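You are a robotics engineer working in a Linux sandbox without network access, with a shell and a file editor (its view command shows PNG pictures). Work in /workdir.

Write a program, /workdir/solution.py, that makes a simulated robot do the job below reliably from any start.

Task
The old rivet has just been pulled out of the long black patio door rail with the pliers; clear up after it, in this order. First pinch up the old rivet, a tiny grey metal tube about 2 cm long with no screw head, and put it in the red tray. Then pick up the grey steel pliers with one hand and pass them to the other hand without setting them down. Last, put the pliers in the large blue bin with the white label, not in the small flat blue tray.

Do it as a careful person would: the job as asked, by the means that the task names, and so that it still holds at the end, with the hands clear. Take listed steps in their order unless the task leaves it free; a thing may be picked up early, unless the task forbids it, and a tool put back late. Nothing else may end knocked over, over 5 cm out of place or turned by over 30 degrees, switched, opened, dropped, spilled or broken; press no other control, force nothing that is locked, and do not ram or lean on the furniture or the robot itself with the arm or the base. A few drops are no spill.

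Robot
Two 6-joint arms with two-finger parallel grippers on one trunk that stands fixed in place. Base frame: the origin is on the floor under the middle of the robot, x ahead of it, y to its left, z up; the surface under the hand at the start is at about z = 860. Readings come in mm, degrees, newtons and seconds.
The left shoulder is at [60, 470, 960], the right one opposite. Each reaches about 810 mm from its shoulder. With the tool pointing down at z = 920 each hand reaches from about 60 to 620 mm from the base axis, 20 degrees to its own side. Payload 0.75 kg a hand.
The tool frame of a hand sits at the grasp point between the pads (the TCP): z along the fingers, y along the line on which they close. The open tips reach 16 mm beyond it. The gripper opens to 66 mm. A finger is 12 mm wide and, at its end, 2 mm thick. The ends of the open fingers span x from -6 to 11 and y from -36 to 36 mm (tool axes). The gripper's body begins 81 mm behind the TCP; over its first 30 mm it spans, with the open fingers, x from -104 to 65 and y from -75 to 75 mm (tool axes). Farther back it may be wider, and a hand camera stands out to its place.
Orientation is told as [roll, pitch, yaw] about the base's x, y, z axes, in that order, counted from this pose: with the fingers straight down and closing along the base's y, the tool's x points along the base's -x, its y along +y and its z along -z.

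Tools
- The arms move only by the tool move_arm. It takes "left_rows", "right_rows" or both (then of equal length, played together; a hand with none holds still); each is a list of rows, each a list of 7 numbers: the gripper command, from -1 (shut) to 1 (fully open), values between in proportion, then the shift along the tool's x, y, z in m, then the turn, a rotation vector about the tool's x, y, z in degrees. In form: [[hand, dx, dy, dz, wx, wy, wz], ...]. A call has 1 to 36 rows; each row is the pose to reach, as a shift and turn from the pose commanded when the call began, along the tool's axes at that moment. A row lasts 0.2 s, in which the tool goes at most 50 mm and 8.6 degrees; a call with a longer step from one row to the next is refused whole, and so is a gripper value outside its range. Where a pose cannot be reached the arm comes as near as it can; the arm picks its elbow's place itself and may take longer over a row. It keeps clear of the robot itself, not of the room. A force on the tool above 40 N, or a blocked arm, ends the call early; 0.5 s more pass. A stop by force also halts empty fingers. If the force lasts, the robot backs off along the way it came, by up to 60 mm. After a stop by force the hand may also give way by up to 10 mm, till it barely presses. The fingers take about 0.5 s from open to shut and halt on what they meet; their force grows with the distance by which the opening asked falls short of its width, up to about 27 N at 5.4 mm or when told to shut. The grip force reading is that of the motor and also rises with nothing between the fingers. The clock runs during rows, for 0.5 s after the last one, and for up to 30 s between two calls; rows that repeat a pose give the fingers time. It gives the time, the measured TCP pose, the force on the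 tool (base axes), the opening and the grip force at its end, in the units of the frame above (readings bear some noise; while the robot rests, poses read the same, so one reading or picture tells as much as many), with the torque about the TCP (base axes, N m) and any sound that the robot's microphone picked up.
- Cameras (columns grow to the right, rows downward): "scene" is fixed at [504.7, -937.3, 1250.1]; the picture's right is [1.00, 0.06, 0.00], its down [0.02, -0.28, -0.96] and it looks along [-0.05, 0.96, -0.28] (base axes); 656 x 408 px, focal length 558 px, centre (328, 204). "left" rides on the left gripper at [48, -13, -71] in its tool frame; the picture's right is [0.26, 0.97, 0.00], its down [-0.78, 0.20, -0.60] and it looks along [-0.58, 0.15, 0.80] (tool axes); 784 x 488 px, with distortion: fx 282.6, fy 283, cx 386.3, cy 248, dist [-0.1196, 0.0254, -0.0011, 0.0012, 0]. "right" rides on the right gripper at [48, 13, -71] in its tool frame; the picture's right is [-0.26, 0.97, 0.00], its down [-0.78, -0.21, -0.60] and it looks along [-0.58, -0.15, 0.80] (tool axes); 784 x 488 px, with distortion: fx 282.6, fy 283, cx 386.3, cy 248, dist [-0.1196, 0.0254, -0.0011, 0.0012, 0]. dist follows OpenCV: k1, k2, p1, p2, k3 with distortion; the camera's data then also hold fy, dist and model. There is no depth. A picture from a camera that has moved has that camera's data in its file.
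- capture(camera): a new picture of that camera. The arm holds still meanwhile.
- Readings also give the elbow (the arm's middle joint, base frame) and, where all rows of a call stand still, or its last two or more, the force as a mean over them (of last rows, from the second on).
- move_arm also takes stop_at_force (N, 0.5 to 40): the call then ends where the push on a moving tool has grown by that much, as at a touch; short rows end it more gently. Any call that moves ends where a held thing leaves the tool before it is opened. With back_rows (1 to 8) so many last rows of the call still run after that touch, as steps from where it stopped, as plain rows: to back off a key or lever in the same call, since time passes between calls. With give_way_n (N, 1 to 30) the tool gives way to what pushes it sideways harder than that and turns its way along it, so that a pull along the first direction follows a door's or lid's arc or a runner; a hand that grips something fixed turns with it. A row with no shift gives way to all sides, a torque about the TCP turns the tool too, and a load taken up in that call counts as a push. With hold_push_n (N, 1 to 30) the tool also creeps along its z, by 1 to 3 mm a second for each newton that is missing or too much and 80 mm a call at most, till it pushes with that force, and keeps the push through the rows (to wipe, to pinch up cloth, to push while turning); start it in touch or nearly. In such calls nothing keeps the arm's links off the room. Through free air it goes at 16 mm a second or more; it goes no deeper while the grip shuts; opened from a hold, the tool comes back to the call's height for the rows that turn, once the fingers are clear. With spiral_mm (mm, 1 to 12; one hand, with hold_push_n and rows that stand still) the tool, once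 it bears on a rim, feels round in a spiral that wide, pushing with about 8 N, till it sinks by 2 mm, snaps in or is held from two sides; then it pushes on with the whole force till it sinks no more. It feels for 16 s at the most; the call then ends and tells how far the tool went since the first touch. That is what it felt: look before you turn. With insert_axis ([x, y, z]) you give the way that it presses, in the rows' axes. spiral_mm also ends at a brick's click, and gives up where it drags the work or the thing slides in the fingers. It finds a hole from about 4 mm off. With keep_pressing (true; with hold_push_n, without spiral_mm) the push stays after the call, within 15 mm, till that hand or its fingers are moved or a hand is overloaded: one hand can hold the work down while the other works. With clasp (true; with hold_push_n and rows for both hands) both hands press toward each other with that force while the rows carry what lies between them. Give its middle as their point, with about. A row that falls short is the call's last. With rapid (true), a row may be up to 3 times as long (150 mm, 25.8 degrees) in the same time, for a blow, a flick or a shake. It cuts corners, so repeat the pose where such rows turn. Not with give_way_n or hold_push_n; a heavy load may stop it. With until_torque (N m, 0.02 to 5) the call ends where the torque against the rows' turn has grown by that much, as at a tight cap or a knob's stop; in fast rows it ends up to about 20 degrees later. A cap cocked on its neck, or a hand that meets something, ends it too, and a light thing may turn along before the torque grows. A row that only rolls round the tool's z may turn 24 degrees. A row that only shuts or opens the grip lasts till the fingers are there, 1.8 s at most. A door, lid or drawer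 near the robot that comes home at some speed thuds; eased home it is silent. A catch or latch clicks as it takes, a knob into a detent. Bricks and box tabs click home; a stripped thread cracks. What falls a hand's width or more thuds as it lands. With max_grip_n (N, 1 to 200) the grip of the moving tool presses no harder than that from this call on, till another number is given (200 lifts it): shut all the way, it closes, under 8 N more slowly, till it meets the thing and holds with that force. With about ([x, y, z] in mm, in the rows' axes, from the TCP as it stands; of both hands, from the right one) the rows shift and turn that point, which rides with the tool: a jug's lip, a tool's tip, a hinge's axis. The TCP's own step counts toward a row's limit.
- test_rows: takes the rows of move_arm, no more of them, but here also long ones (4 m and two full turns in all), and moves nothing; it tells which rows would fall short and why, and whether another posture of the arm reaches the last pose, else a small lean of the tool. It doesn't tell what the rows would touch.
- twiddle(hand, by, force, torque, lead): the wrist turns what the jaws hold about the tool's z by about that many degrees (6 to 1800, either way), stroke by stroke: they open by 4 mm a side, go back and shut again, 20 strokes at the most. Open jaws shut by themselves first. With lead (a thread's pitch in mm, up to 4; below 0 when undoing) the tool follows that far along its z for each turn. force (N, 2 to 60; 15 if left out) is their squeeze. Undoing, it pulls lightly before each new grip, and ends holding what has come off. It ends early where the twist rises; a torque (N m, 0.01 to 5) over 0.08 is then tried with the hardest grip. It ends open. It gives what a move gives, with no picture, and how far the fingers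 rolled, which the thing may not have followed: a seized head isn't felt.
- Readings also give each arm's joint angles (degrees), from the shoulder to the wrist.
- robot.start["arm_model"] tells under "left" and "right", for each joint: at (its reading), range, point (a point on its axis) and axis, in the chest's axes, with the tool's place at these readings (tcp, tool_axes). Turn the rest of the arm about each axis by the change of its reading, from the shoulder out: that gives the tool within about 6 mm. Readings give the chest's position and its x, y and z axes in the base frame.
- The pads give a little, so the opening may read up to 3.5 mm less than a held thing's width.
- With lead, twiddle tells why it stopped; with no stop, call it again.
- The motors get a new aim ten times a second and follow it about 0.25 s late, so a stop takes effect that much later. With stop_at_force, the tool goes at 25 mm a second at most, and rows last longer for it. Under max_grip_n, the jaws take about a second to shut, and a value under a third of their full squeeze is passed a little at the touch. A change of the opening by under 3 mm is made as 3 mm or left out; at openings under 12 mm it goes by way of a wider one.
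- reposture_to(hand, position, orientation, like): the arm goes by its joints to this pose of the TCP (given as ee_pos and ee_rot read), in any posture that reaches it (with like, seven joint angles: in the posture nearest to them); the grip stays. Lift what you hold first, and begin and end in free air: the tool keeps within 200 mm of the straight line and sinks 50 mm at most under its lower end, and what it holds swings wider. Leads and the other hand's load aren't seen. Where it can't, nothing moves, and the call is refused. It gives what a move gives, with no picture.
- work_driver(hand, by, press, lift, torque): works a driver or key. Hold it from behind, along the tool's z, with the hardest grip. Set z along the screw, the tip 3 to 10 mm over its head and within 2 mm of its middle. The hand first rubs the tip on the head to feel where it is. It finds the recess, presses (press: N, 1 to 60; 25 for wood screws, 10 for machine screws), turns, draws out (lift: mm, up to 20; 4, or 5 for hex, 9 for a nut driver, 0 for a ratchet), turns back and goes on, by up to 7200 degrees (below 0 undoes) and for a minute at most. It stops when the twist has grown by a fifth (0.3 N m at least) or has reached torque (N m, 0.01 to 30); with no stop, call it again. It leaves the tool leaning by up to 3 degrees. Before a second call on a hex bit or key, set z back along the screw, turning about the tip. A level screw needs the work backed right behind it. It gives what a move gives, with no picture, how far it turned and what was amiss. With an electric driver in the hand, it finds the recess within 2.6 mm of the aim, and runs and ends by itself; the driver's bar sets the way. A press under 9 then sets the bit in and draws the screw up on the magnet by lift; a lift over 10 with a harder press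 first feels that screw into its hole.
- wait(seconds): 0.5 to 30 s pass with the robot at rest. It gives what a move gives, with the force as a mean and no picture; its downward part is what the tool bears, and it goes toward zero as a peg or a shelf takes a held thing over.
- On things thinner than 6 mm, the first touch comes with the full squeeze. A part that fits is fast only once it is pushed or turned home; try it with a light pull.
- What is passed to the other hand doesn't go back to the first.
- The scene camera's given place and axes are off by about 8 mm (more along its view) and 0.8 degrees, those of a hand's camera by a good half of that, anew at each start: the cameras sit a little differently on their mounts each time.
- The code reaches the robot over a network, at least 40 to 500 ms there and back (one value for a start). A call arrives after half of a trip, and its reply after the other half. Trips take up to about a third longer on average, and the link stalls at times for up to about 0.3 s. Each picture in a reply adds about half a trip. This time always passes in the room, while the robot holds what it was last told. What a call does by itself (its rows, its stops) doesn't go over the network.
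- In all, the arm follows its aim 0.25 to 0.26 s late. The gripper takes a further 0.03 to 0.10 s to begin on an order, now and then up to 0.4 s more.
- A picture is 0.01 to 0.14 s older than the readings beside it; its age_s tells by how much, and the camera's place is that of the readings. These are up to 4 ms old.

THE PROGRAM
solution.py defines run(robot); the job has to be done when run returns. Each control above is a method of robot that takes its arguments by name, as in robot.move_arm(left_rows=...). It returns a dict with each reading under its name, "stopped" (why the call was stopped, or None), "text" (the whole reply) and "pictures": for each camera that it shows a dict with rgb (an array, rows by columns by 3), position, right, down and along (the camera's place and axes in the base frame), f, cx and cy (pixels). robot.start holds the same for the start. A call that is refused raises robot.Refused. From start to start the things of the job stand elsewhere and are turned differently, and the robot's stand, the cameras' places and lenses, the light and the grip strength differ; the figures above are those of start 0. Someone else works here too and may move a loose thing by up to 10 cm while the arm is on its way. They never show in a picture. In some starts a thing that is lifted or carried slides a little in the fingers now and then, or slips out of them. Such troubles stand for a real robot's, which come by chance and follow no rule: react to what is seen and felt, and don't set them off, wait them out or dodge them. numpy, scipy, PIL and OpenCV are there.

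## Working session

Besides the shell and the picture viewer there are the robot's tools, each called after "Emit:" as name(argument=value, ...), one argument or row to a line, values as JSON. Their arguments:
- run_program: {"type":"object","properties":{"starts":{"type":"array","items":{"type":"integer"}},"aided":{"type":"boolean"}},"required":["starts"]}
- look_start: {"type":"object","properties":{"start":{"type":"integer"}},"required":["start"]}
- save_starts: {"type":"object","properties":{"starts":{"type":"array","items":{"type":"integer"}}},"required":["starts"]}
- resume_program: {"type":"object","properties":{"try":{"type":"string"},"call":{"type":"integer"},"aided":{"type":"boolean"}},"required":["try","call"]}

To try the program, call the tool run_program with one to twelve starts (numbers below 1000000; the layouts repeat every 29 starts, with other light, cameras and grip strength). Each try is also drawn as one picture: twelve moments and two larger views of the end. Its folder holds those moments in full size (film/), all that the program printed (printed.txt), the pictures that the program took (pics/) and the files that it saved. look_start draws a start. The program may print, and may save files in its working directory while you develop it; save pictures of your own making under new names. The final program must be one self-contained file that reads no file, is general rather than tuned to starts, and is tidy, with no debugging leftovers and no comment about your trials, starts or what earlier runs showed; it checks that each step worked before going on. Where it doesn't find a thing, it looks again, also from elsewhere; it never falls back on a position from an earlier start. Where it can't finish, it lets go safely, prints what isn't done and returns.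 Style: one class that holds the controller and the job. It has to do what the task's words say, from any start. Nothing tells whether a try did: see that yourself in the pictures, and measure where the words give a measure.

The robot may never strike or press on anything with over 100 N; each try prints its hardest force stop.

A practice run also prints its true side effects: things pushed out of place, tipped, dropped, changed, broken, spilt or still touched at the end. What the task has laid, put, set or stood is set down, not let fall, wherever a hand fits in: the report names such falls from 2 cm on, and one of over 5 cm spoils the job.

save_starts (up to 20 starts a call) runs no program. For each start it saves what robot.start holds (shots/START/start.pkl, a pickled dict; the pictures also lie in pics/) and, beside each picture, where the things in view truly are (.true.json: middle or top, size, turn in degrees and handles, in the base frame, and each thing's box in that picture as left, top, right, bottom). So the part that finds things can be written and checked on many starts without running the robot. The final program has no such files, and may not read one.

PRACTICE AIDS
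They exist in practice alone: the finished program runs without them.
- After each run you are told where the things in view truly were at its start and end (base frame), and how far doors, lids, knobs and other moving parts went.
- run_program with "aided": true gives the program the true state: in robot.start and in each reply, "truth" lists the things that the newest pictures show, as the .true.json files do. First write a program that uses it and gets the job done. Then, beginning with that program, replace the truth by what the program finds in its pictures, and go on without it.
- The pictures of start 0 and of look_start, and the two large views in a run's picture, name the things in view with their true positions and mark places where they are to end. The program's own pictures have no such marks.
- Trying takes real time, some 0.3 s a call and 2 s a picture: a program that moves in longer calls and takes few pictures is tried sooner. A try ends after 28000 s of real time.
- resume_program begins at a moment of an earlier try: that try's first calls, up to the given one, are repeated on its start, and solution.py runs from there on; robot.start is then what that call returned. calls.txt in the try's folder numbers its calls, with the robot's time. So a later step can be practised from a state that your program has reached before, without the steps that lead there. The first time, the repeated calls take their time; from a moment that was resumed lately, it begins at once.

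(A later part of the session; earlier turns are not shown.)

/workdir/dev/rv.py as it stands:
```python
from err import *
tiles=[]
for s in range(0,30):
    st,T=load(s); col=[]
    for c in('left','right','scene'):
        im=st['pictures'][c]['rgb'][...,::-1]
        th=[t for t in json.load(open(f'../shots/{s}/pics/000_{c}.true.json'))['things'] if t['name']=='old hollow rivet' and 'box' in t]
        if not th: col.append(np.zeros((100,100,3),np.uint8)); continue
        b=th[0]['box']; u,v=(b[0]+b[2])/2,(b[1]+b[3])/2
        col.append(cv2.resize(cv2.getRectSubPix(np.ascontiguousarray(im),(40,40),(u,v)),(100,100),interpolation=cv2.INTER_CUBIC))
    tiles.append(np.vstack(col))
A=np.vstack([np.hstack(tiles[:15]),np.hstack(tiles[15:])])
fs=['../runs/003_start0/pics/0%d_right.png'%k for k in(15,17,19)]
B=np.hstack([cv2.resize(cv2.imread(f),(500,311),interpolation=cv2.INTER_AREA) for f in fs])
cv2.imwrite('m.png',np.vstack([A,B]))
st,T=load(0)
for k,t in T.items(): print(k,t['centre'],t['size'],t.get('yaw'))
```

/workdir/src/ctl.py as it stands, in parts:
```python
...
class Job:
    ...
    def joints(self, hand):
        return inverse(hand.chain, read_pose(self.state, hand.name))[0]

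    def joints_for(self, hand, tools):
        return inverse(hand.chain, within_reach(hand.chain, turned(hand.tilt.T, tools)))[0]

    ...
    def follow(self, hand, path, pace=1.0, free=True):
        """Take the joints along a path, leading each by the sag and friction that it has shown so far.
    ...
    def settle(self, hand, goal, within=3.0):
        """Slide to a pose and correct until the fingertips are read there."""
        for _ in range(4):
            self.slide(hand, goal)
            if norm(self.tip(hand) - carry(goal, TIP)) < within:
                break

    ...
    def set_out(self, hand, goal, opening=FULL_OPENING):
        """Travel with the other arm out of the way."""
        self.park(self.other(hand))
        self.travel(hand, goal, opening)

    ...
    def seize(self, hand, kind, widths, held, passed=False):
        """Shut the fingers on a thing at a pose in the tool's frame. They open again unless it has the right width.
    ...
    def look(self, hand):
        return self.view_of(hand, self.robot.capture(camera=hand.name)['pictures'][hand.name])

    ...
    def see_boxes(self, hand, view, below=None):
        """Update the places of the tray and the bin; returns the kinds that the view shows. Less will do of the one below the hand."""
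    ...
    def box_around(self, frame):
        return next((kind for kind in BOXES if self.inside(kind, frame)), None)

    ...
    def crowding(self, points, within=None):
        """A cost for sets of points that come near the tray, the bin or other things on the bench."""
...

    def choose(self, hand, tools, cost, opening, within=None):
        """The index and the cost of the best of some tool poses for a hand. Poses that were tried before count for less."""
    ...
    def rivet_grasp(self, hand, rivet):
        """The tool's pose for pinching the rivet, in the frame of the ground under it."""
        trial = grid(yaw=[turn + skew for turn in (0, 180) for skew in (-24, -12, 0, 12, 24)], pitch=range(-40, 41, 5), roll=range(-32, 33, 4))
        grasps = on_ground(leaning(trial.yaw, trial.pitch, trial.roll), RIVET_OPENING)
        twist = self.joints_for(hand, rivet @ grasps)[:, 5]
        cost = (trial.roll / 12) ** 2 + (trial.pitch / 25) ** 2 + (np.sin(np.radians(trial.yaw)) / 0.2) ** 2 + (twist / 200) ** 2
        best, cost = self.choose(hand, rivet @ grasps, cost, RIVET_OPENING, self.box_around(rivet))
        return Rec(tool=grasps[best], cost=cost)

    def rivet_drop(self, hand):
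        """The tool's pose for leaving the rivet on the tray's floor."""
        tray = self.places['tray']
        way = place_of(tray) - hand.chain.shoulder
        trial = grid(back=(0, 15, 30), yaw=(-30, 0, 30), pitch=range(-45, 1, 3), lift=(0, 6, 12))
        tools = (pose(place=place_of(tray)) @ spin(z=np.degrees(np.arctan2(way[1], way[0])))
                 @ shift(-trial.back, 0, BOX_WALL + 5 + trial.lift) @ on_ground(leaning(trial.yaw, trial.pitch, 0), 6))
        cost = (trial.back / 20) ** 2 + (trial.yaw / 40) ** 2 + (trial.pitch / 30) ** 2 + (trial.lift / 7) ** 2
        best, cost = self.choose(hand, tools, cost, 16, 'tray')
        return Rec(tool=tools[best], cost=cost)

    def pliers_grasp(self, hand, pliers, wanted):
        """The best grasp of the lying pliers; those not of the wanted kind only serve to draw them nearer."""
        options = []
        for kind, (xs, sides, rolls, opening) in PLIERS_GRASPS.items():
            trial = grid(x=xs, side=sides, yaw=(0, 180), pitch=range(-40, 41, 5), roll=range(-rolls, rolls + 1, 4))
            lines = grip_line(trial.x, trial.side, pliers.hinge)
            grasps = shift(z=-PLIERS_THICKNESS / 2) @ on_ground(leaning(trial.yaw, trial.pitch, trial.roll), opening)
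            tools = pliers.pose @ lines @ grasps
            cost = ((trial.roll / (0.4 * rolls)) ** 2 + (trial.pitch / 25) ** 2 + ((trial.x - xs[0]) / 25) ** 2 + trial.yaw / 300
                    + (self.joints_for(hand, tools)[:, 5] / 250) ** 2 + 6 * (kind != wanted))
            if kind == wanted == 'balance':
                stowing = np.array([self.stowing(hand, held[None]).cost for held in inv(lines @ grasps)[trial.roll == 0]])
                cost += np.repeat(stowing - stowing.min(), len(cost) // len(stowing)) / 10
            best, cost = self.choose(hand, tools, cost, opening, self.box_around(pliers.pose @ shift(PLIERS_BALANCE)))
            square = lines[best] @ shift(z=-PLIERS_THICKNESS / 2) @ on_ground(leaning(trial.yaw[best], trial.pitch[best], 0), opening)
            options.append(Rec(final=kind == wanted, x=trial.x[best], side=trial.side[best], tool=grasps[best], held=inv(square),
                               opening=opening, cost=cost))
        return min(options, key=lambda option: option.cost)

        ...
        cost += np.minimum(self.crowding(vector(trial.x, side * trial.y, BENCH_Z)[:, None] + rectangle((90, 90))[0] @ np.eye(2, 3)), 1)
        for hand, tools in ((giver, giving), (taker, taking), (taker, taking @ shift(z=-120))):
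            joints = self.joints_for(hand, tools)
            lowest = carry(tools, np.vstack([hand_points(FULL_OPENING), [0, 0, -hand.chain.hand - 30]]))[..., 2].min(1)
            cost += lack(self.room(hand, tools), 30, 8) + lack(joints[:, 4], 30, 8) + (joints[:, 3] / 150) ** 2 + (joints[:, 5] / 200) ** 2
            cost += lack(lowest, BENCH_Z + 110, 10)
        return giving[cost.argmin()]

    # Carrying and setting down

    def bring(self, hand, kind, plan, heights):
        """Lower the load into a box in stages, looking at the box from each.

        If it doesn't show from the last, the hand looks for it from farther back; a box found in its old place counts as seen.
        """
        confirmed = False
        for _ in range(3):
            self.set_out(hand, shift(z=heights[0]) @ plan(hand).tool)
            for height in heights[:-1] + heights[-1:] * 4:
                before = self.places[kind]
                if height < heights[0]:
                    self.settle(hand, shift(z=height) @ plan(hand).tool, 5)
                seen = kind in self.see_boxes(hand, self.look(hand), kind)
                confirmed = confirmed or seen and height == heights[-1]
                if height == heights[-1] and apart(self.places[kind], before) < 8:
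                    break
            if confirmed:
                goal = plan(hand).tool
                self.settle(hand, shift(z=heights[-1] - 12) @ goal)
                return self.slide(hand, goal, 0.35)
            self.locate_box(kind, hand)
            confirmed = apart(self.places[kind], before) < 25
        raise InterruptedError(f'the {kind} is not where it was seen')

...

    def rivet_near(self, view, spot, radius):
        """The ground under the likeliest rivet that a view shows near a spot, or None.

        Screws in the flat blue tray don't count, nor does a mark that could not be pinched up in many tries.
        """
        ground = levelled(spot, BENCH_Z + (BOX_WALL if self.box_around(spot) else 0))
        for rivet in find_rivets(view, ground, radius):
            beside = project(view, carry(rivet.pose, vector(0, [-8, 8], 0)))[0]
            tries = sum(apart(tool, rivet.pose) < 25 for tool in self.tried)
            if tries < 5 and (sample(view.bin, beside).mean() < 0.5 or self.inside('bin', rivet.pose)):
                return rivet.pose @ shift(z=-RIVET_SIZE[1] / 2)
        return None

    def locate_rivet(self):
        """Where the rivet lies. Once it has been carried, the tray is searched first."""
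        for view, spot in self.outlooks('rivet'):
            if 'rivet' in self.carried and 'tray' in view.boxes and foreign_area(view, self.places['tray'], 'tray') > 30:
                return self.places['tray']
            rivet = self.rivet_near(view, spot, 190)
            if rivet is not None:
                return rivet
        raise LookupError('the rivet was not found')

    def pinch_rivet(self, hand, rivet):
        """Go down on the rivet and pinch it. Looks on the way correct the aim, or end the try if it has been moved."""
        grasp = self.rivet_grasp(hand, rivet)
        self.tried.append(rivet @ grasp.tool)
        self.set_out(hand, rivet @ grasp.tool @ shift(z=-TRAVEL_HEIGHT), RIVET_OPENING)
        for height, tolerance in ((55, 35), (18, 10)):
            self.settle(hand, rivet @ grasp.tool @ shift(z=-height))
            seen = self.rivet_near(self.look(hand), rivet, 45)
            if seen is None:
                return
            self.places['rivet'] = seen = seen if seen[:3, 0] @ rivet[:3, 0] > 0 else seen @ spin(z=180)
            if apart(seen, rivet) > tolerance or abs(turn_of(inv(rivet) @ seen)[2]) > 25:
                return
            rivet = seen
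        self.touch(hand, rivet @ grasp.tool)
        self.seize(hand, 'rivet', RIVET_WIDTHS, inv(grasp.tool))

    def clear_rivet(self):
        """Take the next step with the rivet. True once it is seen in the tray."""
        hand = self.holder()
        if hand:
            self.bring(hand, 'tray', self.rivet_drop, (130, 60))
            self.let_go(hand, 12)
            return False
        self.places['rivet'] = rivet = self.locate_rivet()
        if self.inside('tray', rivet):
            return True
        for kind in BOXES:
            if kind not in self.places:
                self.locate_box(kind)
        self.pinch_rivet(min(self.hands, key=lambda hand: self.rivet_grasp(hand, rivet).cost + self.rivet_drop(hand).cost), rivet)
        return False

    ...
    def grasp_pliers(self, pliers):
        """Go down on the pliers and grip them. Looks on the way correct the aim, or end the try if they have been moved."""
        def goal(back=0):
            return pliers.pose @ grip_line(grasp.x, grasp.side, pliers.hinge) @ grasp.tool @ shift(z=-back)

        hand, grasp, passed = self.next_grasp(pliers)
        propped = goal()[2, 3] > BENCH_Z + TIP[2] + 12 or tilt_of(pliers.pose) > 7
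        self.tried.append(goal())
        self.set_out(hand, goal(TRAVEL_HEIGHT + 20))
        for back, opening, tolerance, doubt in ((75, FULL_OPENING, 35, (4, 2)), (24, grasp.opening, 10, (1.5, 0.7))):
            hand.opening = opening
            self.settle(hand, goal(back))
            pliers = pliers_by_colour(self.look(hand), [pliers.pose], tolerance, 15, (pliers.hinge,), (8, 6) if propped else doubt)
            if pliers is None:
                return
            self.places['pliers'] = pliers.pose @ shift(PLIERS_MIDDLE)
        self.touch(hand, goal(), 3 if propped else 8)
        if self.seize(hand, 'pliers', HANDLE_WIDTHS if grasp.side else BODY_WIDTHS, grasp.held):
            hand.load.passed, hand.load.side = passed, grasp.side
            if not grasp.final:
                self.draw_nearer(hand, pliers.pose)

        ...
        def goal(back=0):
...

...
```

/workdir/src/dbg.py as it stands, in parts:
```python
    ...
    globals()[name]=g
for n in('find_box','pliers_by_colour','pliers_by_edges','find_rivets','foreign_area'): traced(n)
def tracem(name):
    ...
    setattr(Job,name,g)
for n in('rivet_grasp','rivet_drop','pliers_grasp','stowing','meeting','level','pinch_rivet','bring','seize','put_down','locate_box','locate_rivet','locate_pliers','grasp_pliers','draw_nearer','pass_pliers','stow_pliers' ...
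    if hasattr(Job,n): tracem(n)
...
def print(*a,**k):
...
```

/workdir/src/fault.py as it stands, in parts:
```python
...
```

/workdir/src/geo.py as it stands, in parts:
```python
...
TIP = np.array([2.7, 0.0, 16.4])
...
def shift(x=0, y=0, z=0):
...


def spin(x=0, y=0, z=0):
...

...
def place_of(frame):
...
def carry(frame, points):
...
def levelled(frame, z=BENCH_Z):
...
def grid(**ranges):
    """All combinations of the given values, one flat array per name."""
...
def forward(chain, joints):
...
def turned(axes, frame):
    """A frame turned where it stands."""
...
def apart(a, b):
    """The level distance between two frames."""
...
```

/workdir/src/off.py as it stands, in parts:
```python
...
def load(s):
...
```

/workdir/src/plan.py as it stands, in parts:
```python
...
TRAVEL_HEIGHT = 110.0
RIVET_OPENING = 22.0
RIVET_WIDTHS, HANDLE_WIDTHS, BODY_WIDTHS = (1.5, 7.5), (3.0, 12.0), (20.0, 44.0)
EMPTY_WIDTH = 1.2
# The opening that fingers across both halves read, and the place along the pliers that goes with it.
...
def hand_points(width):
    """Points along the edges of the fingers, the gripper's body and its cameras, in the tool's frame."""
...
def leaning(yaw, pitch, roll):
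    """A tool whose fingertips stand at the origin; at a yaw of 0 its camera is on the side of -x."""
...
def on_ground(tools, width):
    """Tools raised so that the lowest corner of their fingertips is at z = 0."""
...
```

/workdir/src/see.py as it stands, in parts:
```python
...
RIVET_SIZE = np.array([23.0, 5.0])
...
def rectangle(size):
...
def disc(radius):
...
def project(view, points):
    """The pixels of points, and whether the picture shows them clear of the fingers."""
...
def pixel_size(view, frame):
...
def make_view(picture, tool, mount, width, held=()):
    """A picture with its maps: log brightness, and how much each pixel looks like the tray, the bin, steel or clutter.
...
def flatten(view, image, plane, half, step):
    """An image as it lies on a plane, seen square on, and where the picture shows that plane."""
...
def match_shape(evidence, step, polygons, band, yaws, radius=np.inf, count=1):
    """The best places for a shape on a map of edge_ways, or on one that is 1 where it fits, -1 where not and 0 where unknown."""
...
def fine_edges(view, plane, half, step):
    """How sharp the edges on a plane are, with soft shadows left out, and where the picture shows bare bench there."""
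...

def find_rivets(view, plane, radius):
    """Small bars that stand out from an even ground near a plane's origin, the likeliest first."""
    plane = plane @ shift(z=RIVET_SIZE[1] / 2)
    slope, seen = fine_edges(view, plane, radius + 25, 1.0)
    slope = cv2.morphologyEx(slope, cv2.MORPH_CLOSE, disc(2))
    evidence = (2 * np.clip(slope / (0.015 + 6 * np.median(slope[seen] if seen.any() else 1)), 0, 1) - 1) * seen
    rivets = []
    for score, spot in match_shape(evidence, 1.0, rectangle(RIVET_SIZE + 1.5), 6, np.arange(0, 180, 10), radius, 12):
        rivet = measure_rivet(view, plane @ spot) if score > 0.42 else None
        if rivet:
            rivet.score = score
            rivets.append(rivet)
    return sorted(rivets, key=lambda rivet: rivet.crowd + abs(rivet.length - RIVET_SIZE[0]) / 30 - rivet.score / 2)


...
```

```bash
cd /workdir/src; 
python3 - <<'E'
s=open('see.py').read()
old=s[s.index('def find_rivets'):]
new='''def find_rivet(view, plane, radius, least):
    """The likeliest small bar with at least a given score on the bare bench near a plane's origin: the ground under it, or None."""
    plane = plane @ shift(z=RIVET_SIZE[1] / 2)
    slope, seen = fine_edges(view, plane, radius + 25, 1.0)
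    slope = cv2.morphologyEx(slope, cv2.MORPH_CLOSE, disc(2))
    evidence = (2 * np.clip(slope / (0.015 + 6 * np.median(slope[seen] if seen.any() else 1)), 0, 1) - 1) * seen
    spots = match_shape(evidence, 1.0, rectangle(RIVET_SIZE + 1.5), 6, np.arange(0, 180, 10), radius, 12)
    bars = [(score, measure_rivet(view, plane @ spot)) for score, spot in spots if score > least]
    _, rivet = min(((bar.flaws - score / 2, bar.pose) for score, bar in bars if bar), key=lambda pair: pair[0], default=(0, None))
    return None if rivet is None else rivet @ shift(z=-RIVET_SIZE[1] / 2)


def measure_rivet(view, frame):
    """Centre and turn a frame on the sharp edges of a small bar; None unless it is bright, stands alone and has the rivet's size."""
    step, half = 0.33, 26
    for _ in range(4):
        slope, seen = fine_edges(view, frame, half, step)
        y, x = (np.indices(slope.shape) - len(slope) // 2) * step
        window = seen & (np.abs(x) < 16) & (np.abs(y) < 6.5)
        if window.sum() < 2000:
            return None
        slope /= np.percentile(slope[window], 95) + 1e-6
        weight = np.clip(slope - 0.4, 0, 0.3) * window
        points = np.column_stack([x[weight > 0], y[weight > 0]])
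        if len(points) < 20:
            return None
        moments = np.cov(points.T, aweights=weight[weight > 0])
        turn = spin(z=np.degrees(np.arctan2(2 * moments[0, 1], moments[0, 0] - moments[1, 1])) / 2)
        along, across = (points @ turn[:2, :2]).T
        low, high = np.column_stack([np.percentile(along, (1, 99)), np.percentile(across, (3, 97))])
        frame = frame @ turn @ shift(*(low + high) / 2)
    blur = 3 * pixel_size(view, frame)
    length, width = high - low - blur
    ends = max((slope[(side * x > 14 + blur) & (np.abs(x) < 24) & (np.abs(y) < 5)] > 0.4).mean() for side in (-1, 1))
    sides = sorted((slope[(side * y > 6 + blur) & (np.abs(y) < 14) & (np.abs(x) < 18)] > 0.4).mean() for side in (-1, 1))
    light = flatten(view, view.light, frame, half, step)[0]
    core = np.percentile(light[(np.abs(x) < 9) & (np.abs(y) < 2)], 90)
    strips = [seen & (np.abs(x) < 9) & (np.abs(side * y - 4 - blur / 3) < 0.5) for side in (-1, 1)]
    flanks = [light[strip].mean() for strip in strips if strip.any()] or [np.inf]
    bright = max(flanks) < min(min(flanks) + 0.6, 0.2 + (core + min(flanks)) / 2, core + 0.12)
    if bright and ends < 0.08 and sides[0] < 0.03 and sides[1] < 0.3 and 18.5 < length < 27.5 and 1.4 < width < 7.5:
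        return Rec(pose=frame, flaws=ends + sides[1] + abs(length - RIVET_SIZE[0]) / 30)
    return None
'''
s=s.replace(old,new)
open('see.py','w').write(s)
E
cat > t32.py <<'E'
# rivet regression on all runs incl. unaided ones (rivet truth from first find in log is not needed: uses cached jobs)
from rv import *
from multiprocessing import Pool
def one(i):
    n,p,tool,m,w,c,sp=J[i]; view=make_view(p,tool,m,w); d=norm(c-place_of(view.camera))
    r=find_rivet(view,sp,260,0.48); sh=project(view,c[None])[1][0] and abs(c[2]-862)<2 and norm(c[:2]-sp[:2,3])<230
    near=find_rivet(view,shift(c[0],c[1],860),45,0.4) if sh and d<180 else None
    return dict(n=n,shown=sh,d=d,r=r,err=None if r is None else norm(place_of(r)-c),near=near is not None and norm(place_of(near)-c)<18)
J=pickle.load(open('rj.pkl','rb')); cv2.setNumThreads(1)
R=Pool(2).map(one,range(len(J)))
hit=lambda r: r['near'] if r['d']<180 else r['err'] is not None and r['err']<32
print('views',len(R),'shown',sum(r['shown'] for r in R),'hit',sum(r['shown'] and hit(r) for r in R))
print('missed:',[f"{r['n']}/{r['d']:.0f}" for r in R if r['shown'] and not hit(r)])
print('false:',[f"{r['n']}:{place_of(r['r'])}" for r in R if r['err'] and r['err']>40])
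E
python3 t32.py
```

```text
views 276 shown 159 hit 131
missed: ['015_start13 22/230', '015_start13 38/272', '015_start13 40/275', '015_start13 63/345', '015_start9 37/253', '015_start9 46/249', '015_start9 48/244', '015_start9 51/157', '015_start9 56/129', '015_start9 120/247', '015_start9 122/249', '015_start9 128/247', '015_start9 130/248', '015_start5 0/366', '015_start6 0/343', '015_start11 0/349', '015_start14 0/369', '4 right/363', '5 right/366', '6 right/343', '8 right/418', '11 left/349', '14 left/369', '18 left/353', '20 left/363', '21 right/374', '26 left/350', '27 left/353']
false: ['015_start14 0:[390.7 239.8 860. ]']
```

```bash
cd /workdir/src; 
python3 - <<'E'
s=open('plan.py').read()
s=s.replace('''RIVET_OPENING = 22.0
RIVET_WIDTHS, HANDLE_WIDTHS, BODY_WIDTHS = (1.5, 7.5), (3.0, 12.0), (20.0, 44.0)
''','''# Pinches of the rivet, across it and end to end: yaws, opening, widths that tell a hold, cost.
RIVET_PINCHES = [([turn + skew for turn in (0, 180) for skew in (-24, -12, 0, 12, 24)], 22.0, (1.5, 7.5), 0),
                 ((90, 270), 38.0, (16.0, 27.0), 6)]
HANDLE_WIDTHS, BODY_WIDTHS = (3.0, 12.0), (20.0, 44.0)
''')
open('plan.py','w').write(s)
s=open('ctl.py').read()
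def rep(a,b):
    global s
    assert s.count(a)==1,a
    s=s.replace(a,b)
old=s[s.index("        trial = grid(yaw=[turn + skew"):s.index("    def rivet_drop")]
rep(old,'''        options = []
        for yaws, opening, widths, extra in RIVET_PINCHES:
            trial = grid(yaw=yaws, pitch=range(-40, 41, 5), roll=range(-12, 13, 4))
            grasps = on_ground(leaning(trial.yaw, trial.pitch, trial.roll), opening)
            cost = ((trial.roll / 8) ** 2 + (trial.pitch / 25) ** 2 + (np.sin(np.radians(2 * trial.yaw)) / 0.38) ** 2
                    + (self.joints_for(hand, rivet @ grasps)[:, 5] / 200) ** 2 + extra)
            best, cost = self.choose(hand, rivet @ grasps, cost, opening)
            options.append(Rec(tool=grasps[best], opening=opening, widths=widths, cost=cost))
        return min(options, key=lambda option: option.cost)

''')
rep("self.choose(hand, tools, cost, 16, 'tray')","self.choose(hand, tools, cost, 34, 'tray')")
old=s[s.index("    def rivet_near"):s.index("    def locate_rivet")]
rep(old,'''    def rivet_near(self, view, spot, radius, least=0.48):
        """The ground under the rivet near a spot, or None. A mark that could not be pinched up in many tries doesn't count."""
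        rivet = find_rivet(view, levelled(spot), radius, least)
        return None if rivet is None or sum(apart(tool, rivet) < 25 for tool in self.tried) > 6 else rivet

''')
rep('''        self.tried.append(rivet @ grasp.tool)
        self.set_out(hand, rivet @ grasp.tool @ shift(z=-TRAVEL_HEIGHT), RIVET_OPENING)
        for height, tolerance in ((55, 35), (18, 10)):
            self.settle(hand, rivet @ grasp.tool @ shift(z=-height))
            seen = self.rivet_near(self.look(hand), rivet, 45)
''','''        if not self.approach(hand, rivet @ grasp.tool, grasp.opening):
            return
        hand.opening = grasp.opening
        for height, tolerance in ((55, 35), (18, 10)):
            self.settle(hand, rivet @ grasp.tool @ shift(z=-height))
            seen = self.rivet_near(self.look(hand), rivet, 45, 0.38)
''')
rep("self.seize(hand, 'rivet', RIVET_WIDTHS,","self.seize(hand, 'rivet', grasp.widths,")
rep("self.bring(hand, 'tray', self.rivet_drop, (130, 60))","self.bring(hand, 'tray', self.rivet_drop, (130, 38), low=True)")
rep('''        self.tried.append(goal())
        self.set_out(hand, goal(TRAVEL_HEIGHT + 20))
''','''        if not self.approach(hand, goal(), grasp.opening):
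            return
''')
rep('''    def bring(self, hand, kind, plan, heights):
        """Lower the load into a box in stages, looking at the box from each.
''','''    def approach(self, hand, grasp, opening):
        """Travel to a place above a grasp. False if a box has meanwhile been moved into its way."""
        points, within = carry(grasp, hand_points(opening)), self.box_around(grasp)
        before = self.crowding(points, within)
        self.tried.append(grasp)
        self.set_out(hand, grasp @ shift(z=-TRAVEL_HEIGHT - 20))
        self.see_boxes(hand, self.look(hand))
        return self.crowding(points, within) < 2 * before + 15

    def skim(self, hand, goal):
        """Carry a small load at the height of its goal, so that it can't fall far. False if something stands in that way."""
        path = np.linspace(self.joints(hand), self.joints_for(hand, goal), 25)
        tools = turned(hand.tilt, forward(hand.chain, path))
        tools = shift(z=carry(goal, TIP)[2] - carry(tools, TIP[None])[:, 0, 2]) @ tools
        if self.crowding(carry(tools, hand_points(self.width(hand)))).max() > 1:
            return False
        self.settle(hand, tools[0], 6)
        self.follow(hand, self.joints_for(hand, tools), 0.6)
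        return True

    def bring(self, hand, kind, plan, heights, low=False):
        """Lower the load into a box in stages, looking at the box from each. A low carry goes straight to the last stage.
''')
rep('''            self.set_out(hand, shift(z=heights[0]) @ plan(hand).tool)
            for height in heights[:-1] + heights[-1:] * 4:
''','''            skimmed = low and self.skim(hand, shift(z=heights[-1]) @ plan(hand).tool)
            if not skimmed:
                self.set_out(hand, shift(z=heights[0]) @ plan(hand).tool)
            for height in (() if skimmed else heights[:-1]) + heights[-1:] * 4:
''')
rep("    # Carrying and setting down","    # Reaching, carrying and setting down")
open('ctl.py','w').write(s)
s=open('dbg.py').read()
s=s.replace("'find_rivets'","'find_rivet'").replace("'pinch_rivet',","'pinch_rivet','approach','skim',")
open('dbg.py','w').write(s)
E
python3 build.py geo.py see.py plan.py ctl.py dbg.py fault.py; python3 -m pyflakes ../solution.py 2>&1 | head
```

```text
python3.13: No module named pyflakes
```

Emit:
run_program(
  starts=[5,6,9,11,13,14],
  aided=true,
)

```text
start 5: the program ran to its end; ended at 172 s after 71 calls; force stops 0; side effects: scrap tray was pushed out of place; old hollow rivet was let fall 5 cm into its place; picture: runs/016_start5/film.png
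truly, at the start (base frame, mm): old hollow rivet middle [370.0, 20.0, 862.0], turned -90.0 degrees; red scrap tray middle [440.0, -164.0, 875.0], turned 38.0 degrees; slip-joint pliers middle [601.0, -180.0, 866.0], turned 103.0 degrees; blue roller bin middle [535.0, 119.0, 890.0], turned -3.0 degrees; old slotted screw middle [379.0, 204.0, 898.0], turned 0.0 degrees; worn door roller middle [369.0, 242.0, 896.0], turned -91.0 degrees; worn wheel at the rail's vice end middle [360.0, 263.0, 897.0], turned to 0.0 degrees (shut 0.0, open 360.0); driver chuck middle [353.0, -279.0, 885.0], turned to -0.0 degrees (shut 0.0, open 360.0); torque collar middle [351.0, -306.0, 885.0], turned to 80.0 degrees (shut 0.0, open 240.0); direction switch middle [319.0, -356.0, 885.0], slid to 14.0 (shut 0.0, open 14.0); driver trigger middle [389.0, -344.0, 885.0], slid to -0.0 (shut 0.0, open 8.0); cordless driver middle [399.0, -370.0, 885.0], turned 86.0 degrees; deck board offcut middle [388.0, 384.0, 872.0], turned -90.0 degrees; pliers handle middle [574.0, -174.0, 864.0], turned to 11.0 degrees (shut 0.0, open 26.0); orange-latched battery middle [483.0, -376.0, 885.0], turned 86.0 degrees
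truly, at the end (base frame, mm): old hollow rivet middle [452.0, -94.0, 866.0], turned 115.0 degrees; red scrap tray middle [462.0, -87.0, 875.0], turned 38.0 degrees; slip-joint pliers middle [529.0, 118.0, 869.0], turned 123.0 degrees; blue roller bin middle [535.0, 119.0, 890.0], turned -3.0 degrees; direction switch middle [319.0, -356.0, 885.0], slid to 14.0 (shut 0.0, open 14.0); torque collar middle [351.0, -306.0, 885.0], turned to 80.0 degrees (shut 0.0, open 240.0); cordless driver middle [399.0, -370.0, 885.0], turned 86.0 degrees; driver chuck middle [353.0, -279.0, 885.0], turned to -0.0 degrees (shut 0.0, open 360.0); driver trigger middle [389.0, -344.0, 885.0], slid to -0.0 (shut 0.0, open 8.0); deck board offcut middle [388.0, 384.0, 872.0], turned -90.0 degrees; orange-latched battery middle [483.0, -376.0, 885.0], turned 86.0 degrees; orange front battery latch middle [493.0, -348.0, 885.0], turned to -0.0 degrees (shut 0.0, open 7.0); orange rear battery latch middle [489.0, -404.0, 885.0], turned to -0.0 degrees (shut 0.0, open 7.0); patio door rail middle [379.0, 620.0, 898.0], turned -90.0 degrees; pliers handle middle [537.0, 134.0, 871.0], turned to 0.0 degrees (shut 0.0, open 26.0)
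truly, parts that move: worn wheel at the rail's vice end turns from 0 (shut) to 360 (open) degrees: 0 at the start, 0 to 0 on the way, 0 at the end; driver chuck turns from 0 (shut) to 360 (open) degrees: -0 at the start, -0 to -0 on the way, -0 at the end; torque collar turns from 0 (shut) to 240 (open) degrees: 80 at the start, 80 to 80 on the way, 80 at the end; direction switch slides from 0 (shut) to 14 (open) mm: 14 at the start, 14 to 14 on the way, 14 at the end; driver trigger slides from 0 (shut) to 8 (open) mm: -0 at the start, -0 to -0 on the way, -0 at the end; pliers handle turns from 0 (shut) to 26 (open) degrees: 11 at the start, -0 to 26 on the way, 0 at the end; nylon roller wheel turns from 0 (shut) to 360 (open) degrees: -0 at the start, -0 to -0 on the way, -0 at the end; orange front battery latch turns from 0 (shut) to 7 (open) degrees: -0 at the start, -0 to -0 on the way, -0 at the end
Trying again: the rivet slipped out of the right hand.
Done: put the rivet in the red tray
Done: pass the pliers to the other hand
Done: put the pliers in the blue bin
Done: take the hands clear

start 6: the program ran to its end; ended at 200 s after 79 calls; force stops 0; side effects: old hollow rivet was let fall 4 cm into its place; picture: runs/016_start6/film.png
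truly, at the start (base frame, mm): old hollow rivet middle [370.0, -80.0, 862.0], turned -90.0 degrees; red scrap tray middle [406.0, -191.0, 875.0], turned 65.0 degrees; slip-joint pliers middle [588.0, -222.0, 866.0], turned 77.0 degrees; blue roller bin middle [542.0, 21.0, 890.0], turned 96.0 degrees; old slotted screw middle [379.0, 104.0, 898.0], turned 0.0 degrees; worn door roller middle [369.0, 142.0, 896.0], turned -91.0 degrees; worn wheel at the rail's vice end middle [359.0, 163.0, 897.0], turned to 0.0 degrees (shut 0.0, open 360.0); driver chuck middle [353.0, -378.0, 885.0], turned to -0.0 degrees (shut 0.0, open 360.0); torque collar middle [352.0, -406.0, 885.0], turned to 80.0 degrees (shut 0.0, open 240.0); deck board offcut middle [388.0, 284.0, 872.0], turned -90.0 degrees; direction switch middle [319.0, -456.0, 885.0], slid to 14.0 (shut 0.0, open 14.0); driver trigger middle [389.0, -444.0, 885.0], slid to -0.0 (shut 0.0, open 8.0); pliers handle middle [567.0, -205.0, 864.0], turned to 11.0 degrees (shut 0.0, open 26.0); cordless driver middle [399.0, -470.0, 885.0], turned 86.0 degrees; orange front battery latch middle [493.0, -448.0, 885.0], turned to -0.0 degrees (shut 0.0, open 7.0); orange-latched battery middle [483.0, -476.0, 885.0], turned 86.0 degrees
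truly, at the end (base frame, mm): old hollow rivet middle [396.0, -199.0, 866.0], turned -35.0 degrees; red scrap tray middle [433.0, -238.0, 875.0], turned 66.0 degrees; slip-joint pliers middle [537.0, 18.0, 869.0], turned 150.0 degrees; blue roller bin middle [542.0, 21.0, 890.0], turned 96.0 degrees; driver chuck middle [353.0, -378.0, 885.0], turned to -0.0 degrees (shut 0.0, open 360.0); torque collar middle [352.0, -406.0, 885.0], turned to 80.0 degrees (shut 0.0, open 240.0); direction switch middle [319.0, -456.0, 885.0], slid to 14.0 (shut 0.0, open 14.0); driver trigger middle [389.0, -444.0, 885.0], slid to -0.0 (shut 0.0, open 8.0); cordless driver middle [399.0, -470.0, 885.0], turned 86.0 degrees; deck board offcut middle [388.0, 284.0, 872.0], turned -90.0 degrees; patio door rail middle [379.0, 520.0, 898.0], turned -90.0 degrees; worn wheel at the rail's vice end middle [359.0, 163.0, 897.0], turned to 0.0 degrees (shut 0.0, open 360.0); orange front battery latch middle [493.0, -448.0, 885.0], turned to -0.0 degrees (shut 0.0, open 7.0); orange-latched battery middle [483.0, -476.0, 885.0], turned 86.0 degrees; old slotted screw middle [379.0, 104.0, 898.0], turned 0.0 degrees
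truly, parts that move: worn wheel at the rail's vice end turns from 0 (shut) to 360 (open) degrees: 0 at the start, 0 to 0 on the way, 0 at the end; driver chuck turns from 0 (shut) to 360 (open) degrees: -0 at the start, -0 to -0 on the way, -0 at the end; torque collar turns from 0 (shut) to 240 (open) degrees: 80 at the start, 80 to 80 on the way, 80 at the end; direction switch slides from 0 (shut) to 14 (open) mm: 14 at the start, 14 to 14 on the way, 14 at the end; driver trigger slides from 0 (shut) to 8 (open) mm: -0 at the start, -0 to -0 on the way, -0 at the end; pliers handle turns from 0 (shut) to 26 (open) degrees: 11 at the start, -0 to 26 on the way, 0 at the end; orange front battery latch turns from 0 (shut) to 7 (open) degrees: -0 at the start, -0 to -0 on the way, -0 at the end; nylon roller wheel turns from 0 (shut) to 360 (open) degrees: -0 at the start, -0 to -0 on the way, -0 at the end
Trying again: the rivet slipped out of the right hand.
Done: put the rivet in the red tray
Done: pass the pliers to the other hand
Done: put the pliers in the blue bin
Done: take the hands clear

start 9: the program ran to its end; ended at 250 s after 99 calls; force stops 0; side effects: none; picture: runs/016_start9/film.png
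truly, at the start (base frame, mm): old hollow rivet middle [370.0, -80.0, 862.0], turned -90.0 degrees; red scrap tray middle [440.0, -241.0, 875.0], turned 99.0 degrees; slip-joint pliers middle [659.0, -223.0, 866.0], turned -97.0 degrees; blue roller bin middle [539.0, 37.0, 890.0], turned -163.0 degrees; patio door rail middle [379.0, 520.0, 898.0], turned -90.0 degrees; driver chuck middle [353.0, -379.0, 885.0], turned to -0.0 degrees (shut 0.0, open 360.0); deck board offcut middle [388.0, 284.0, 872.0], turned -90.0 degrees; torque collar middle [351.0, -406.0, 885.0], turned to 80.0 degrees (shut 0.0, open 240.0); direction switch middle [319.0, -456.0, 885.0], slid to 14.0 (shut 0.0, open 14.0); driver trigger middle [389.0, -444.0, 885.0], slid to -0.0 (shut 0.0, open 8.0); old slotted screw middle [379.0, 104.0, 898.0], turned 0.0 degrees; cordless driver middle [399.0, -470.0, 885.0], turned 86.0 degrees; worn wheel at the rail's vice end middle [359.0, 163.0, 897.0], turned to 0.0 degrees (shut 0.0, open 360.0); worn door roller middle [369.0, 142.0, 896.0], turned -91.0 degrees; orange front battery latch middle [493.0, -448.0, 885.0], turned to -0.0 degrees (shut 0.0, open 7.0); orange-latched battery middle [483.0, -476.0, 885.0], turned 86.0 degrees
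truly, at the end (base frame, mm): old hollow rivet middle [440.0, -240.0, 866.0], turned -63.0 degrees; red scrap tray middle [440.0, -241.0, 875.0], turned 99.0 degrees; slip-joint pliers middle [533.0, 36.0, 869.0], turned 144.0 degrees; blue roller bin middle [542.0, 39.0, 890.0], turned -163.0 degrees; driver chuck middle [353.0, -379.0, 885.0], turned to -0.0 degrees (shut 0.0, open 360.0); torque collar middle [351.0, -406.0, 885.0], turned to 80.0 degrees (shut 0.0, open 240.0); direction switch middle [319.0, -456.0, 885.0], slid to 14.0 (shut 0.0, open 14.0); driver trigger middle [389.0, -444.0, 885.0], slid to -0.0 (shut 0.0, open 8.0); cordless driver middle [399.0, -470.0, 885.0], turned 86.0 degrees; deck board offcut middle [388.0, 284.0, 872.0], turned -90.0 degrees; patio door rail middle [379.0, 520.0, 898.0], turned -90.0 degrees; orange front battery latch middle [493.0, -448.0, 885.0], turned to -0.0 degrees (shut 0.0, open 7.0); orange-latched battery middle [483.0, -476.0, 885.0], turned 86.0 degrees
truly, parts that move: driver chuck turns from 0 (shut) to 360 (open) degrees: -0 at the start, -0 to -0 on the way, -0 at the end; torque collar turns from 0 (shut) to 240 (open) degrees: 80 at the start, 80 to 80 on the way, 80 at the end; direction switch slides from 0 (shut) to 14 (open) mm: 14 at the start, 14 to 14 on the way, 14 at the end; driver trigger slides from 0 (shut) to 8 (open) mm: -0 at the start, -0 to -0 on the way, -0 at the end; worn wheel at the rail's vice end turns from 0 (shut) to 360 (open) degrees: 0 at the start, 0 to 0 on the way, 0 at the end; orange front battery latch turns from 0 (shut) to 7 (open) degrees: -0 at the start, -0 to -0 on the way, -0 at the end; nylon roller wheel turns from 0 (shut) to 360 (open) degrees: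 -0 at the start, -0 to -0 on the way, -0 at the end; pliers handle turns from 0 (shut) to 26 (open) degrees: 11 at the start, -0 to 11 on the way, 0 at the end
Trying again: the rivet slipped out of the right hand.
Done: put the rivet in the red tray
Done: pass the pliers to the other hand
Done: put the pliers in the blue bin
Done: take the hands clear

start 11: the program ran to its end; ended at 193 s after 73 calls; force stops 0; side effects: old hollow rivet was let fall 3 cm into its place; picture: runs/016_start11/film.png
truly, at the start (base frame, mm): old hollow rivet middle [370.0, -30.0, 862.0], turned -90.0 degrees; red scrap tray middle [394.0, -174.0, 875.0], turned -23.0 degrees; slip-joint pliers middle [625.0, -139.0, 866.0], turned 165.0 degrees; blue roller bin middle [540.0, 131.0, 890.0], turned 82.0 degrees; old slotted screw middle [379.0, 154.0, 898.0], turned 0.0 degrees; worn door roller middle [369.0, 192.0, 896.0], turned -91.0 degrees; worn wheel at the rail's vice end middle [359.0, 213.0, 897.0], turned to 0.0 degrees (shut 0.0, open 360.0); driver chuck middle [353.0, -329.0, 885.0], turned to -0.0 degrees (shut 0.0, open 360.0); torque collar middle [351.0, -356.0, 885.0], turned to 80.0 degrees (shut 0.0, open 240.0); direction switch middle [319.0, -406.0, 885.0], slid to 14.0 (shut 0.0, open 14.0); deck board offcut middle [388.0, 334.0, 872.0], turned -90.0 degrees; driver trigger middle [389.0, -394.0, 885.0], slid to -0.0 (shut 0.0, open 8.0); cordless driver middle [399.0, -420.0, 885.0], turned 86.0 degrees; orange front battery latch middle [493.0, -398.0, 885.0], turned to -0.0 degrees (shut 0.0, open 7.0); pliers handle middle [607.0, -159.0, 864.0], turned to 11.0 degrees (shut 0.0, open 26.0); orange-latched battery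 middle [483.0, -426.0, 885.0], turned 86.0 degrees
truly, at the end (base frame, mm): old hollow rivet middle [380.0, -165.0, 866.0], turned 41.0 degrees; red scrap tray middle [394.0, -174.0, 875.0], turned -23.0 degrees; slip-joint pliers middle [529.0, 131.0, 869.0], turned 135.0 degrees; blue roller bin middle [540.0, 131.0, 890.0], turned 82.0 degrees; direction switch middle [319.0, -406.0, 885.0], slid to 14.0 (shut 0.0, open 14.0); torque collar middle [351.0, -356.0, 885.0], turned to 80.0 degrees (shut 0.0, open 240.0); driver chuck middle [353.0, -329.0, 885.0], turned to -0.0 degrees (shut 0.0, open 360.0); cordless driver middle [399.0, -420.0, 885.0], turned 86.0 degrees; driver trigger middle [389.0, -394.0, 885.0], slid to -0.0 (shut 0.0, open 8.0); deck board offcut middle [388.0, 334.0, 872.0], turned -90.0 degrees; patio door rail middle [379.0, 570.0, 898.0], turned -90.0 degrees; orange front battery latch middle [493.0, -398.0, 885.0], turned to -0.0 degrees (shut 0.0, open 7.0); orange-latched battery middle [483.0, -426.0, 885.0], turned 86.0 degrees; pliers handle middle [533.0, 148.0, 871.0], turned to 0.0 degrees (shut 0.0, open 26.0)
truly, parts that move: worn wheel at the rail's vice end turns from 0 (shut) to 360 (open) degrees: 0 at the start, 0 to 0 on the way, 0 at the end; driver chuck turns from 0 (shut) to 360 (open) degrees: -0 at the start, -0 to -0 on the way, -0 at the end; torque collar turns from 0 (shut) to 240 (open) degrees: 80 at the start, 80 to 80 on the way, 80 at the end; direction switch slides from 0 (shut) to 14 (open) mm: 14 at the start, 14 to 14 on the way, 14 at the end; driver trigger slides from 0 (shut) to 8 (open) mm: -0 at the start, -0 to -0 on the way, -0 at the end; orange front battery latch turns from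 0 (shut) to 7 (open) degrees: -0 at the start, -0 to -0 on the way, -0 at the end; pliers handle turns from 0 (shut) to 26 (open) degrees: 11 at the start, 0 to 26 on the way, 0 at the end; nylon roller wheel turns from 0 (shut) to 360 (open) degrees: -0 at the start, -0 to -0 on the way, -0 at the end
Trying again: the rivet slipped out of the right hand.
Done: put the rivet in the red tray
Done: pass the pliers to the other hand
Done: put the pliers in the blue bin
Done: take the hands clear

start 13: the program ran to its end; ended at 319 s after 134 calls; force stops 0; side effects: none; picture: runs/016_start13/film.png
truly, at the start (base frame, mm): red scrap tray middle [467.0, -200.0, 875.0], turned -28.0 degrees; slip-joint pliers middle [671.0, -326.0, 866.0], turned 132.0 degrees; blue roller bin middle [578.0, 105.0, 890.0], turned 176.0 degrees; old slotted screw middle [429.0, 154.0, 898.0], turned 0.0 degrees; worn wheel at the rail's vice end middle [409.0, 213.0, 897.0], turned to 0.0 degrees (shut 0.0, open 360.0); worn door roller middle [419.0, 192.0, 896.0], turned -91.0 degrees; driver chuck middle [403.0, -329.0, 885.0], turned to -0.0 degrees (shut 0.0, open 360.0); torque collar middle [401.0, -356.0, 885.0], turned to 80.0 degrees (shut 0.0, open 240.0); deck board offcut middle [438.0, 334.0, 872.0], turned -90.0 degrees; direction switch middle [369.0, -406.0, 885.0], slid to 14.0 (shut 0.0, open 14.0); driver trigger middle [439.0, -394.0, 885.0], slid to -0.0 (shut 0.0, open 8.0); cordless driver middle [449.0, -420.0, 885.0], turned 86.0 degrees
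truly, at the end (base frame, mm): old hollow rivet middle [468.0, -198.0, 866.0], turned -53.0 degrees; red scrap tray middle [467.0, -200.0, 875.0], turned -28.0 degrees; slip-joint pliers middle [570.0, 103.0, 869.0], turned 123.0 degrees; blue roller bin middle [578.0, 105.0, 890.0], turned 176.0 degrees; direction switch middle [369.0, -406.0, 885.0], slid to 14.0 (shut 0.0, open 14.0); torque collar middle [401.0, -356.0, 885.0], turned to 80.0 degrees (shut 0.0, open 240.0); driver chuck middle [403.0, -329.0, 885.0], turned to -0.0 degrees (shut 0.0, open 360.0); cordless driver middle [449.0, -420.0, 885.0], turned 86.0 degrees; driver trigger middle [439.0, -394.0, 885.0], slid to -0.0 (shut 0.0, open 8.0); deck board offcut middle [438.0, 334.0, 872.0], turned -90.0 degrees; patio door rail middle [429.0, 570.0, 898.0], turned -90.0 degrees; orange front battery latch middle [543.0, -398.0, 885.0], turned to -0.0 degrees (shut 0.0, open 7.0); orange-latched battery middle [533.0, -426.0, 885.0], turned 86.0 degrees
truly, parts that move: worn wheel at the rail's vice end turns from 0 (shut) to 360 (open) degrees: 0 at the start, 0 to 0 on the way, 0 at the end; driver chuck turns from 0 (shut) to 360 (open) degrees: -0 at the start, -0 to -0 on the way, -0 at the end; torque collar turns from 0 (shut) to 240 (open) degrees: 80 at the start, 80 to 80 on the way, 80 at the end; direction switch slides from 0 (shut) to 14 (open) mm: 14 at the start, 14 to 14 on the way, 14 at the end; driver trigger slides from 0 (shut) to 8 (open) mm: -0 at the start, -0 to -0 on the way, -0 at the end; orange front battery latch turns from 0 (shut) to 7 (open) degrees: -0 at the start, -0 to -0 on the way, -0 at the end; pliers handle turns from 0 (shut) to 26 (open) degrees: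 11 at the start, -0 to 26 on the way, 0 at the end; nylon roller wheel turns from 0 (shut) to 360 (open) degrees: -0 at the start, -0 to -0 on the way, -0 at the end
Trying again: the rivet slipped out of the right hand.
Done: put the rivet in the red tray
Done: pass the pliers to the other hand
Done: put the pliers in the blue bin
Done: take the hands clear

start 14: the program ran to its end; ended at 270 s after 105 calls; force stops 2, the hardest at 40 N; side effects: old hollow rivet was let fall 3 cm into its place; picture: runs/016_start14/film.png
truly, at the start (base frame, mm): old hollow rivet middle [370.0, -30.0, 862.0], turned -90.0 degrees; red scrap tray middle [406.0, -142.0, 875.0], turned 90.0 degrees; slip-joint pliers middle [669.0, -372.0, 866.0], turned 142.0 degrees; blue roller bin middle [530.0, 50.0, 890.0], turned -90.0 degrees; old slotted screw middle [379.0, 154.0, 898.0], turned 0.0 degrees; worn door roller middle [369.0, 192.0, 896.0], turned -91.0 degrees; worn wheel at the rail's vice end middle [359.0, 213.0, 897.0], turned to 0.0 degrees (shut 0.0, open 360.0); driver chuck middle [353.0, -329.0, 885.0], turned to -0.0 degrees (shut 0.0, open 360.0); torque collar middle [351.0, -356.0, 885.0], turned to 80.0 degrees (shut 0.0, open 240.0); deck board offcut middle [388.0, 334.0, 872.0], turned -90.0 degrees; direction switch middle [319.0, -406.0, 885.0], slid to 14.0 (shut 0.0, open 14.0); driver trigger middle [389.0, -394.0, 885.0], slid to -0.0 (shut 0.0, open 8.0); cordless driver middle [399.0, -420.0, 885.0], turned 86.0 degrees; orange front battery latch middle [493.0, -398.0, 885.0], turned to -0.0 degrees (shut 0.0, open 7.0); orange-latched battery middle [483.0, -426.0, 885.0], turned 86.0 degrees
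truly, at the end (base frame, mm): old hollow rivet middle [410.0, -122.0, 866.0], turned -55.0 degrees; red scrap tray middle [406.0, -142.0, 875.0], turned 90.0 degrees; slip-joint pliers middle [520.0, 50.0, 869.0], turned 145.0 degrees; blue roller bin middle [528.0, 46.0, 890.0], turned -89.0 degrees; direction switch middle [319.0, -406.0, 885.0], slid to 14.0 (shut 0.0, open 14.0); torque collar middle [351.0, -356.0, 885.0], turned to 80.0 degrees (shut 0.0, open 240.0); driver chuck middle [353.0, -329.0, 885.0], turned to -0.0 degrees (shut 0.0, open 360.0); cordless driver middle [399.0, -420.0, 885.0], turned 86.0 degrees; driver trigger middle [389.0, -394.0, 885.0], slid to -0.0 (shut 0.0, open 8.0); worn wheel at the rail's vice end middle [359.0, 213.0, 897.0], turned to 0.0 degrees (shut 0.0, open 360.0); orange front battery latch middle [493.0, -398.0, 885.0], turned to -0.0 degrees (shut 0.0, open 7.0); patio door rail middle [379.0, 570.0, 898.0], turned -90.0 degrees; orange-latched battery middle [483.0, -426.0, 885.0], turned 86.0 degrees
truly, parts that move: worn wheel at the rail's vice end turns from 0 (shut) to 360 (open) degrees: 0 at the start, 0 to 0 on the way, 0 at the end; driver chuck turns from 0 (shut) to 360 (open) degrees: -0 at the start, -0 to -0 on the way, -0 at the end; torque collar turns from 0 (shut) to 240 (open) degrees: 80 at the start, 80 to 80 on the way, 80 at the end; direction switch slides from 0 (shut) to 14 (open) mm: 14 at the start, 14 to 14 on the way, 14 at the end; driver trigger slides from 0 (shut) to 8 (open) mm: -0 at the start, -0 to -0 on the way, -0 at the end; orange front battery latch turns from 0 (shut) to 7 (open) degrees: -0 at the start, -0 to -0 on the way, -0 at the end; steel roller wheel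 turns from 0 (shut) to 360 (open) degrees: -0 at the start, -0 to -0 on the way, -0 at the end; nylon roller wheel turns from 0 (shut) to 360 (open) degrees: -0 at the start, -0 to -0 on the way, -0 at the end
Trying again: the rivet slipped out of the right hand.
Trying again: stopped in row 4 (right hand): the force on the tool passed its limit at 40 N (the readings are from after the stop); the commanded pose is now the measured one.
Trying again: stopped in row 5 (right hand): the force on the tool passed its limit at 40 N (the readings are from after the stop); the commanded pose is now the measured one.
Done: put the rivet in the red tray
Done: pass the pliers to the other hand
Done: put the pliers in the blue bin
Done: take the hands clear
```

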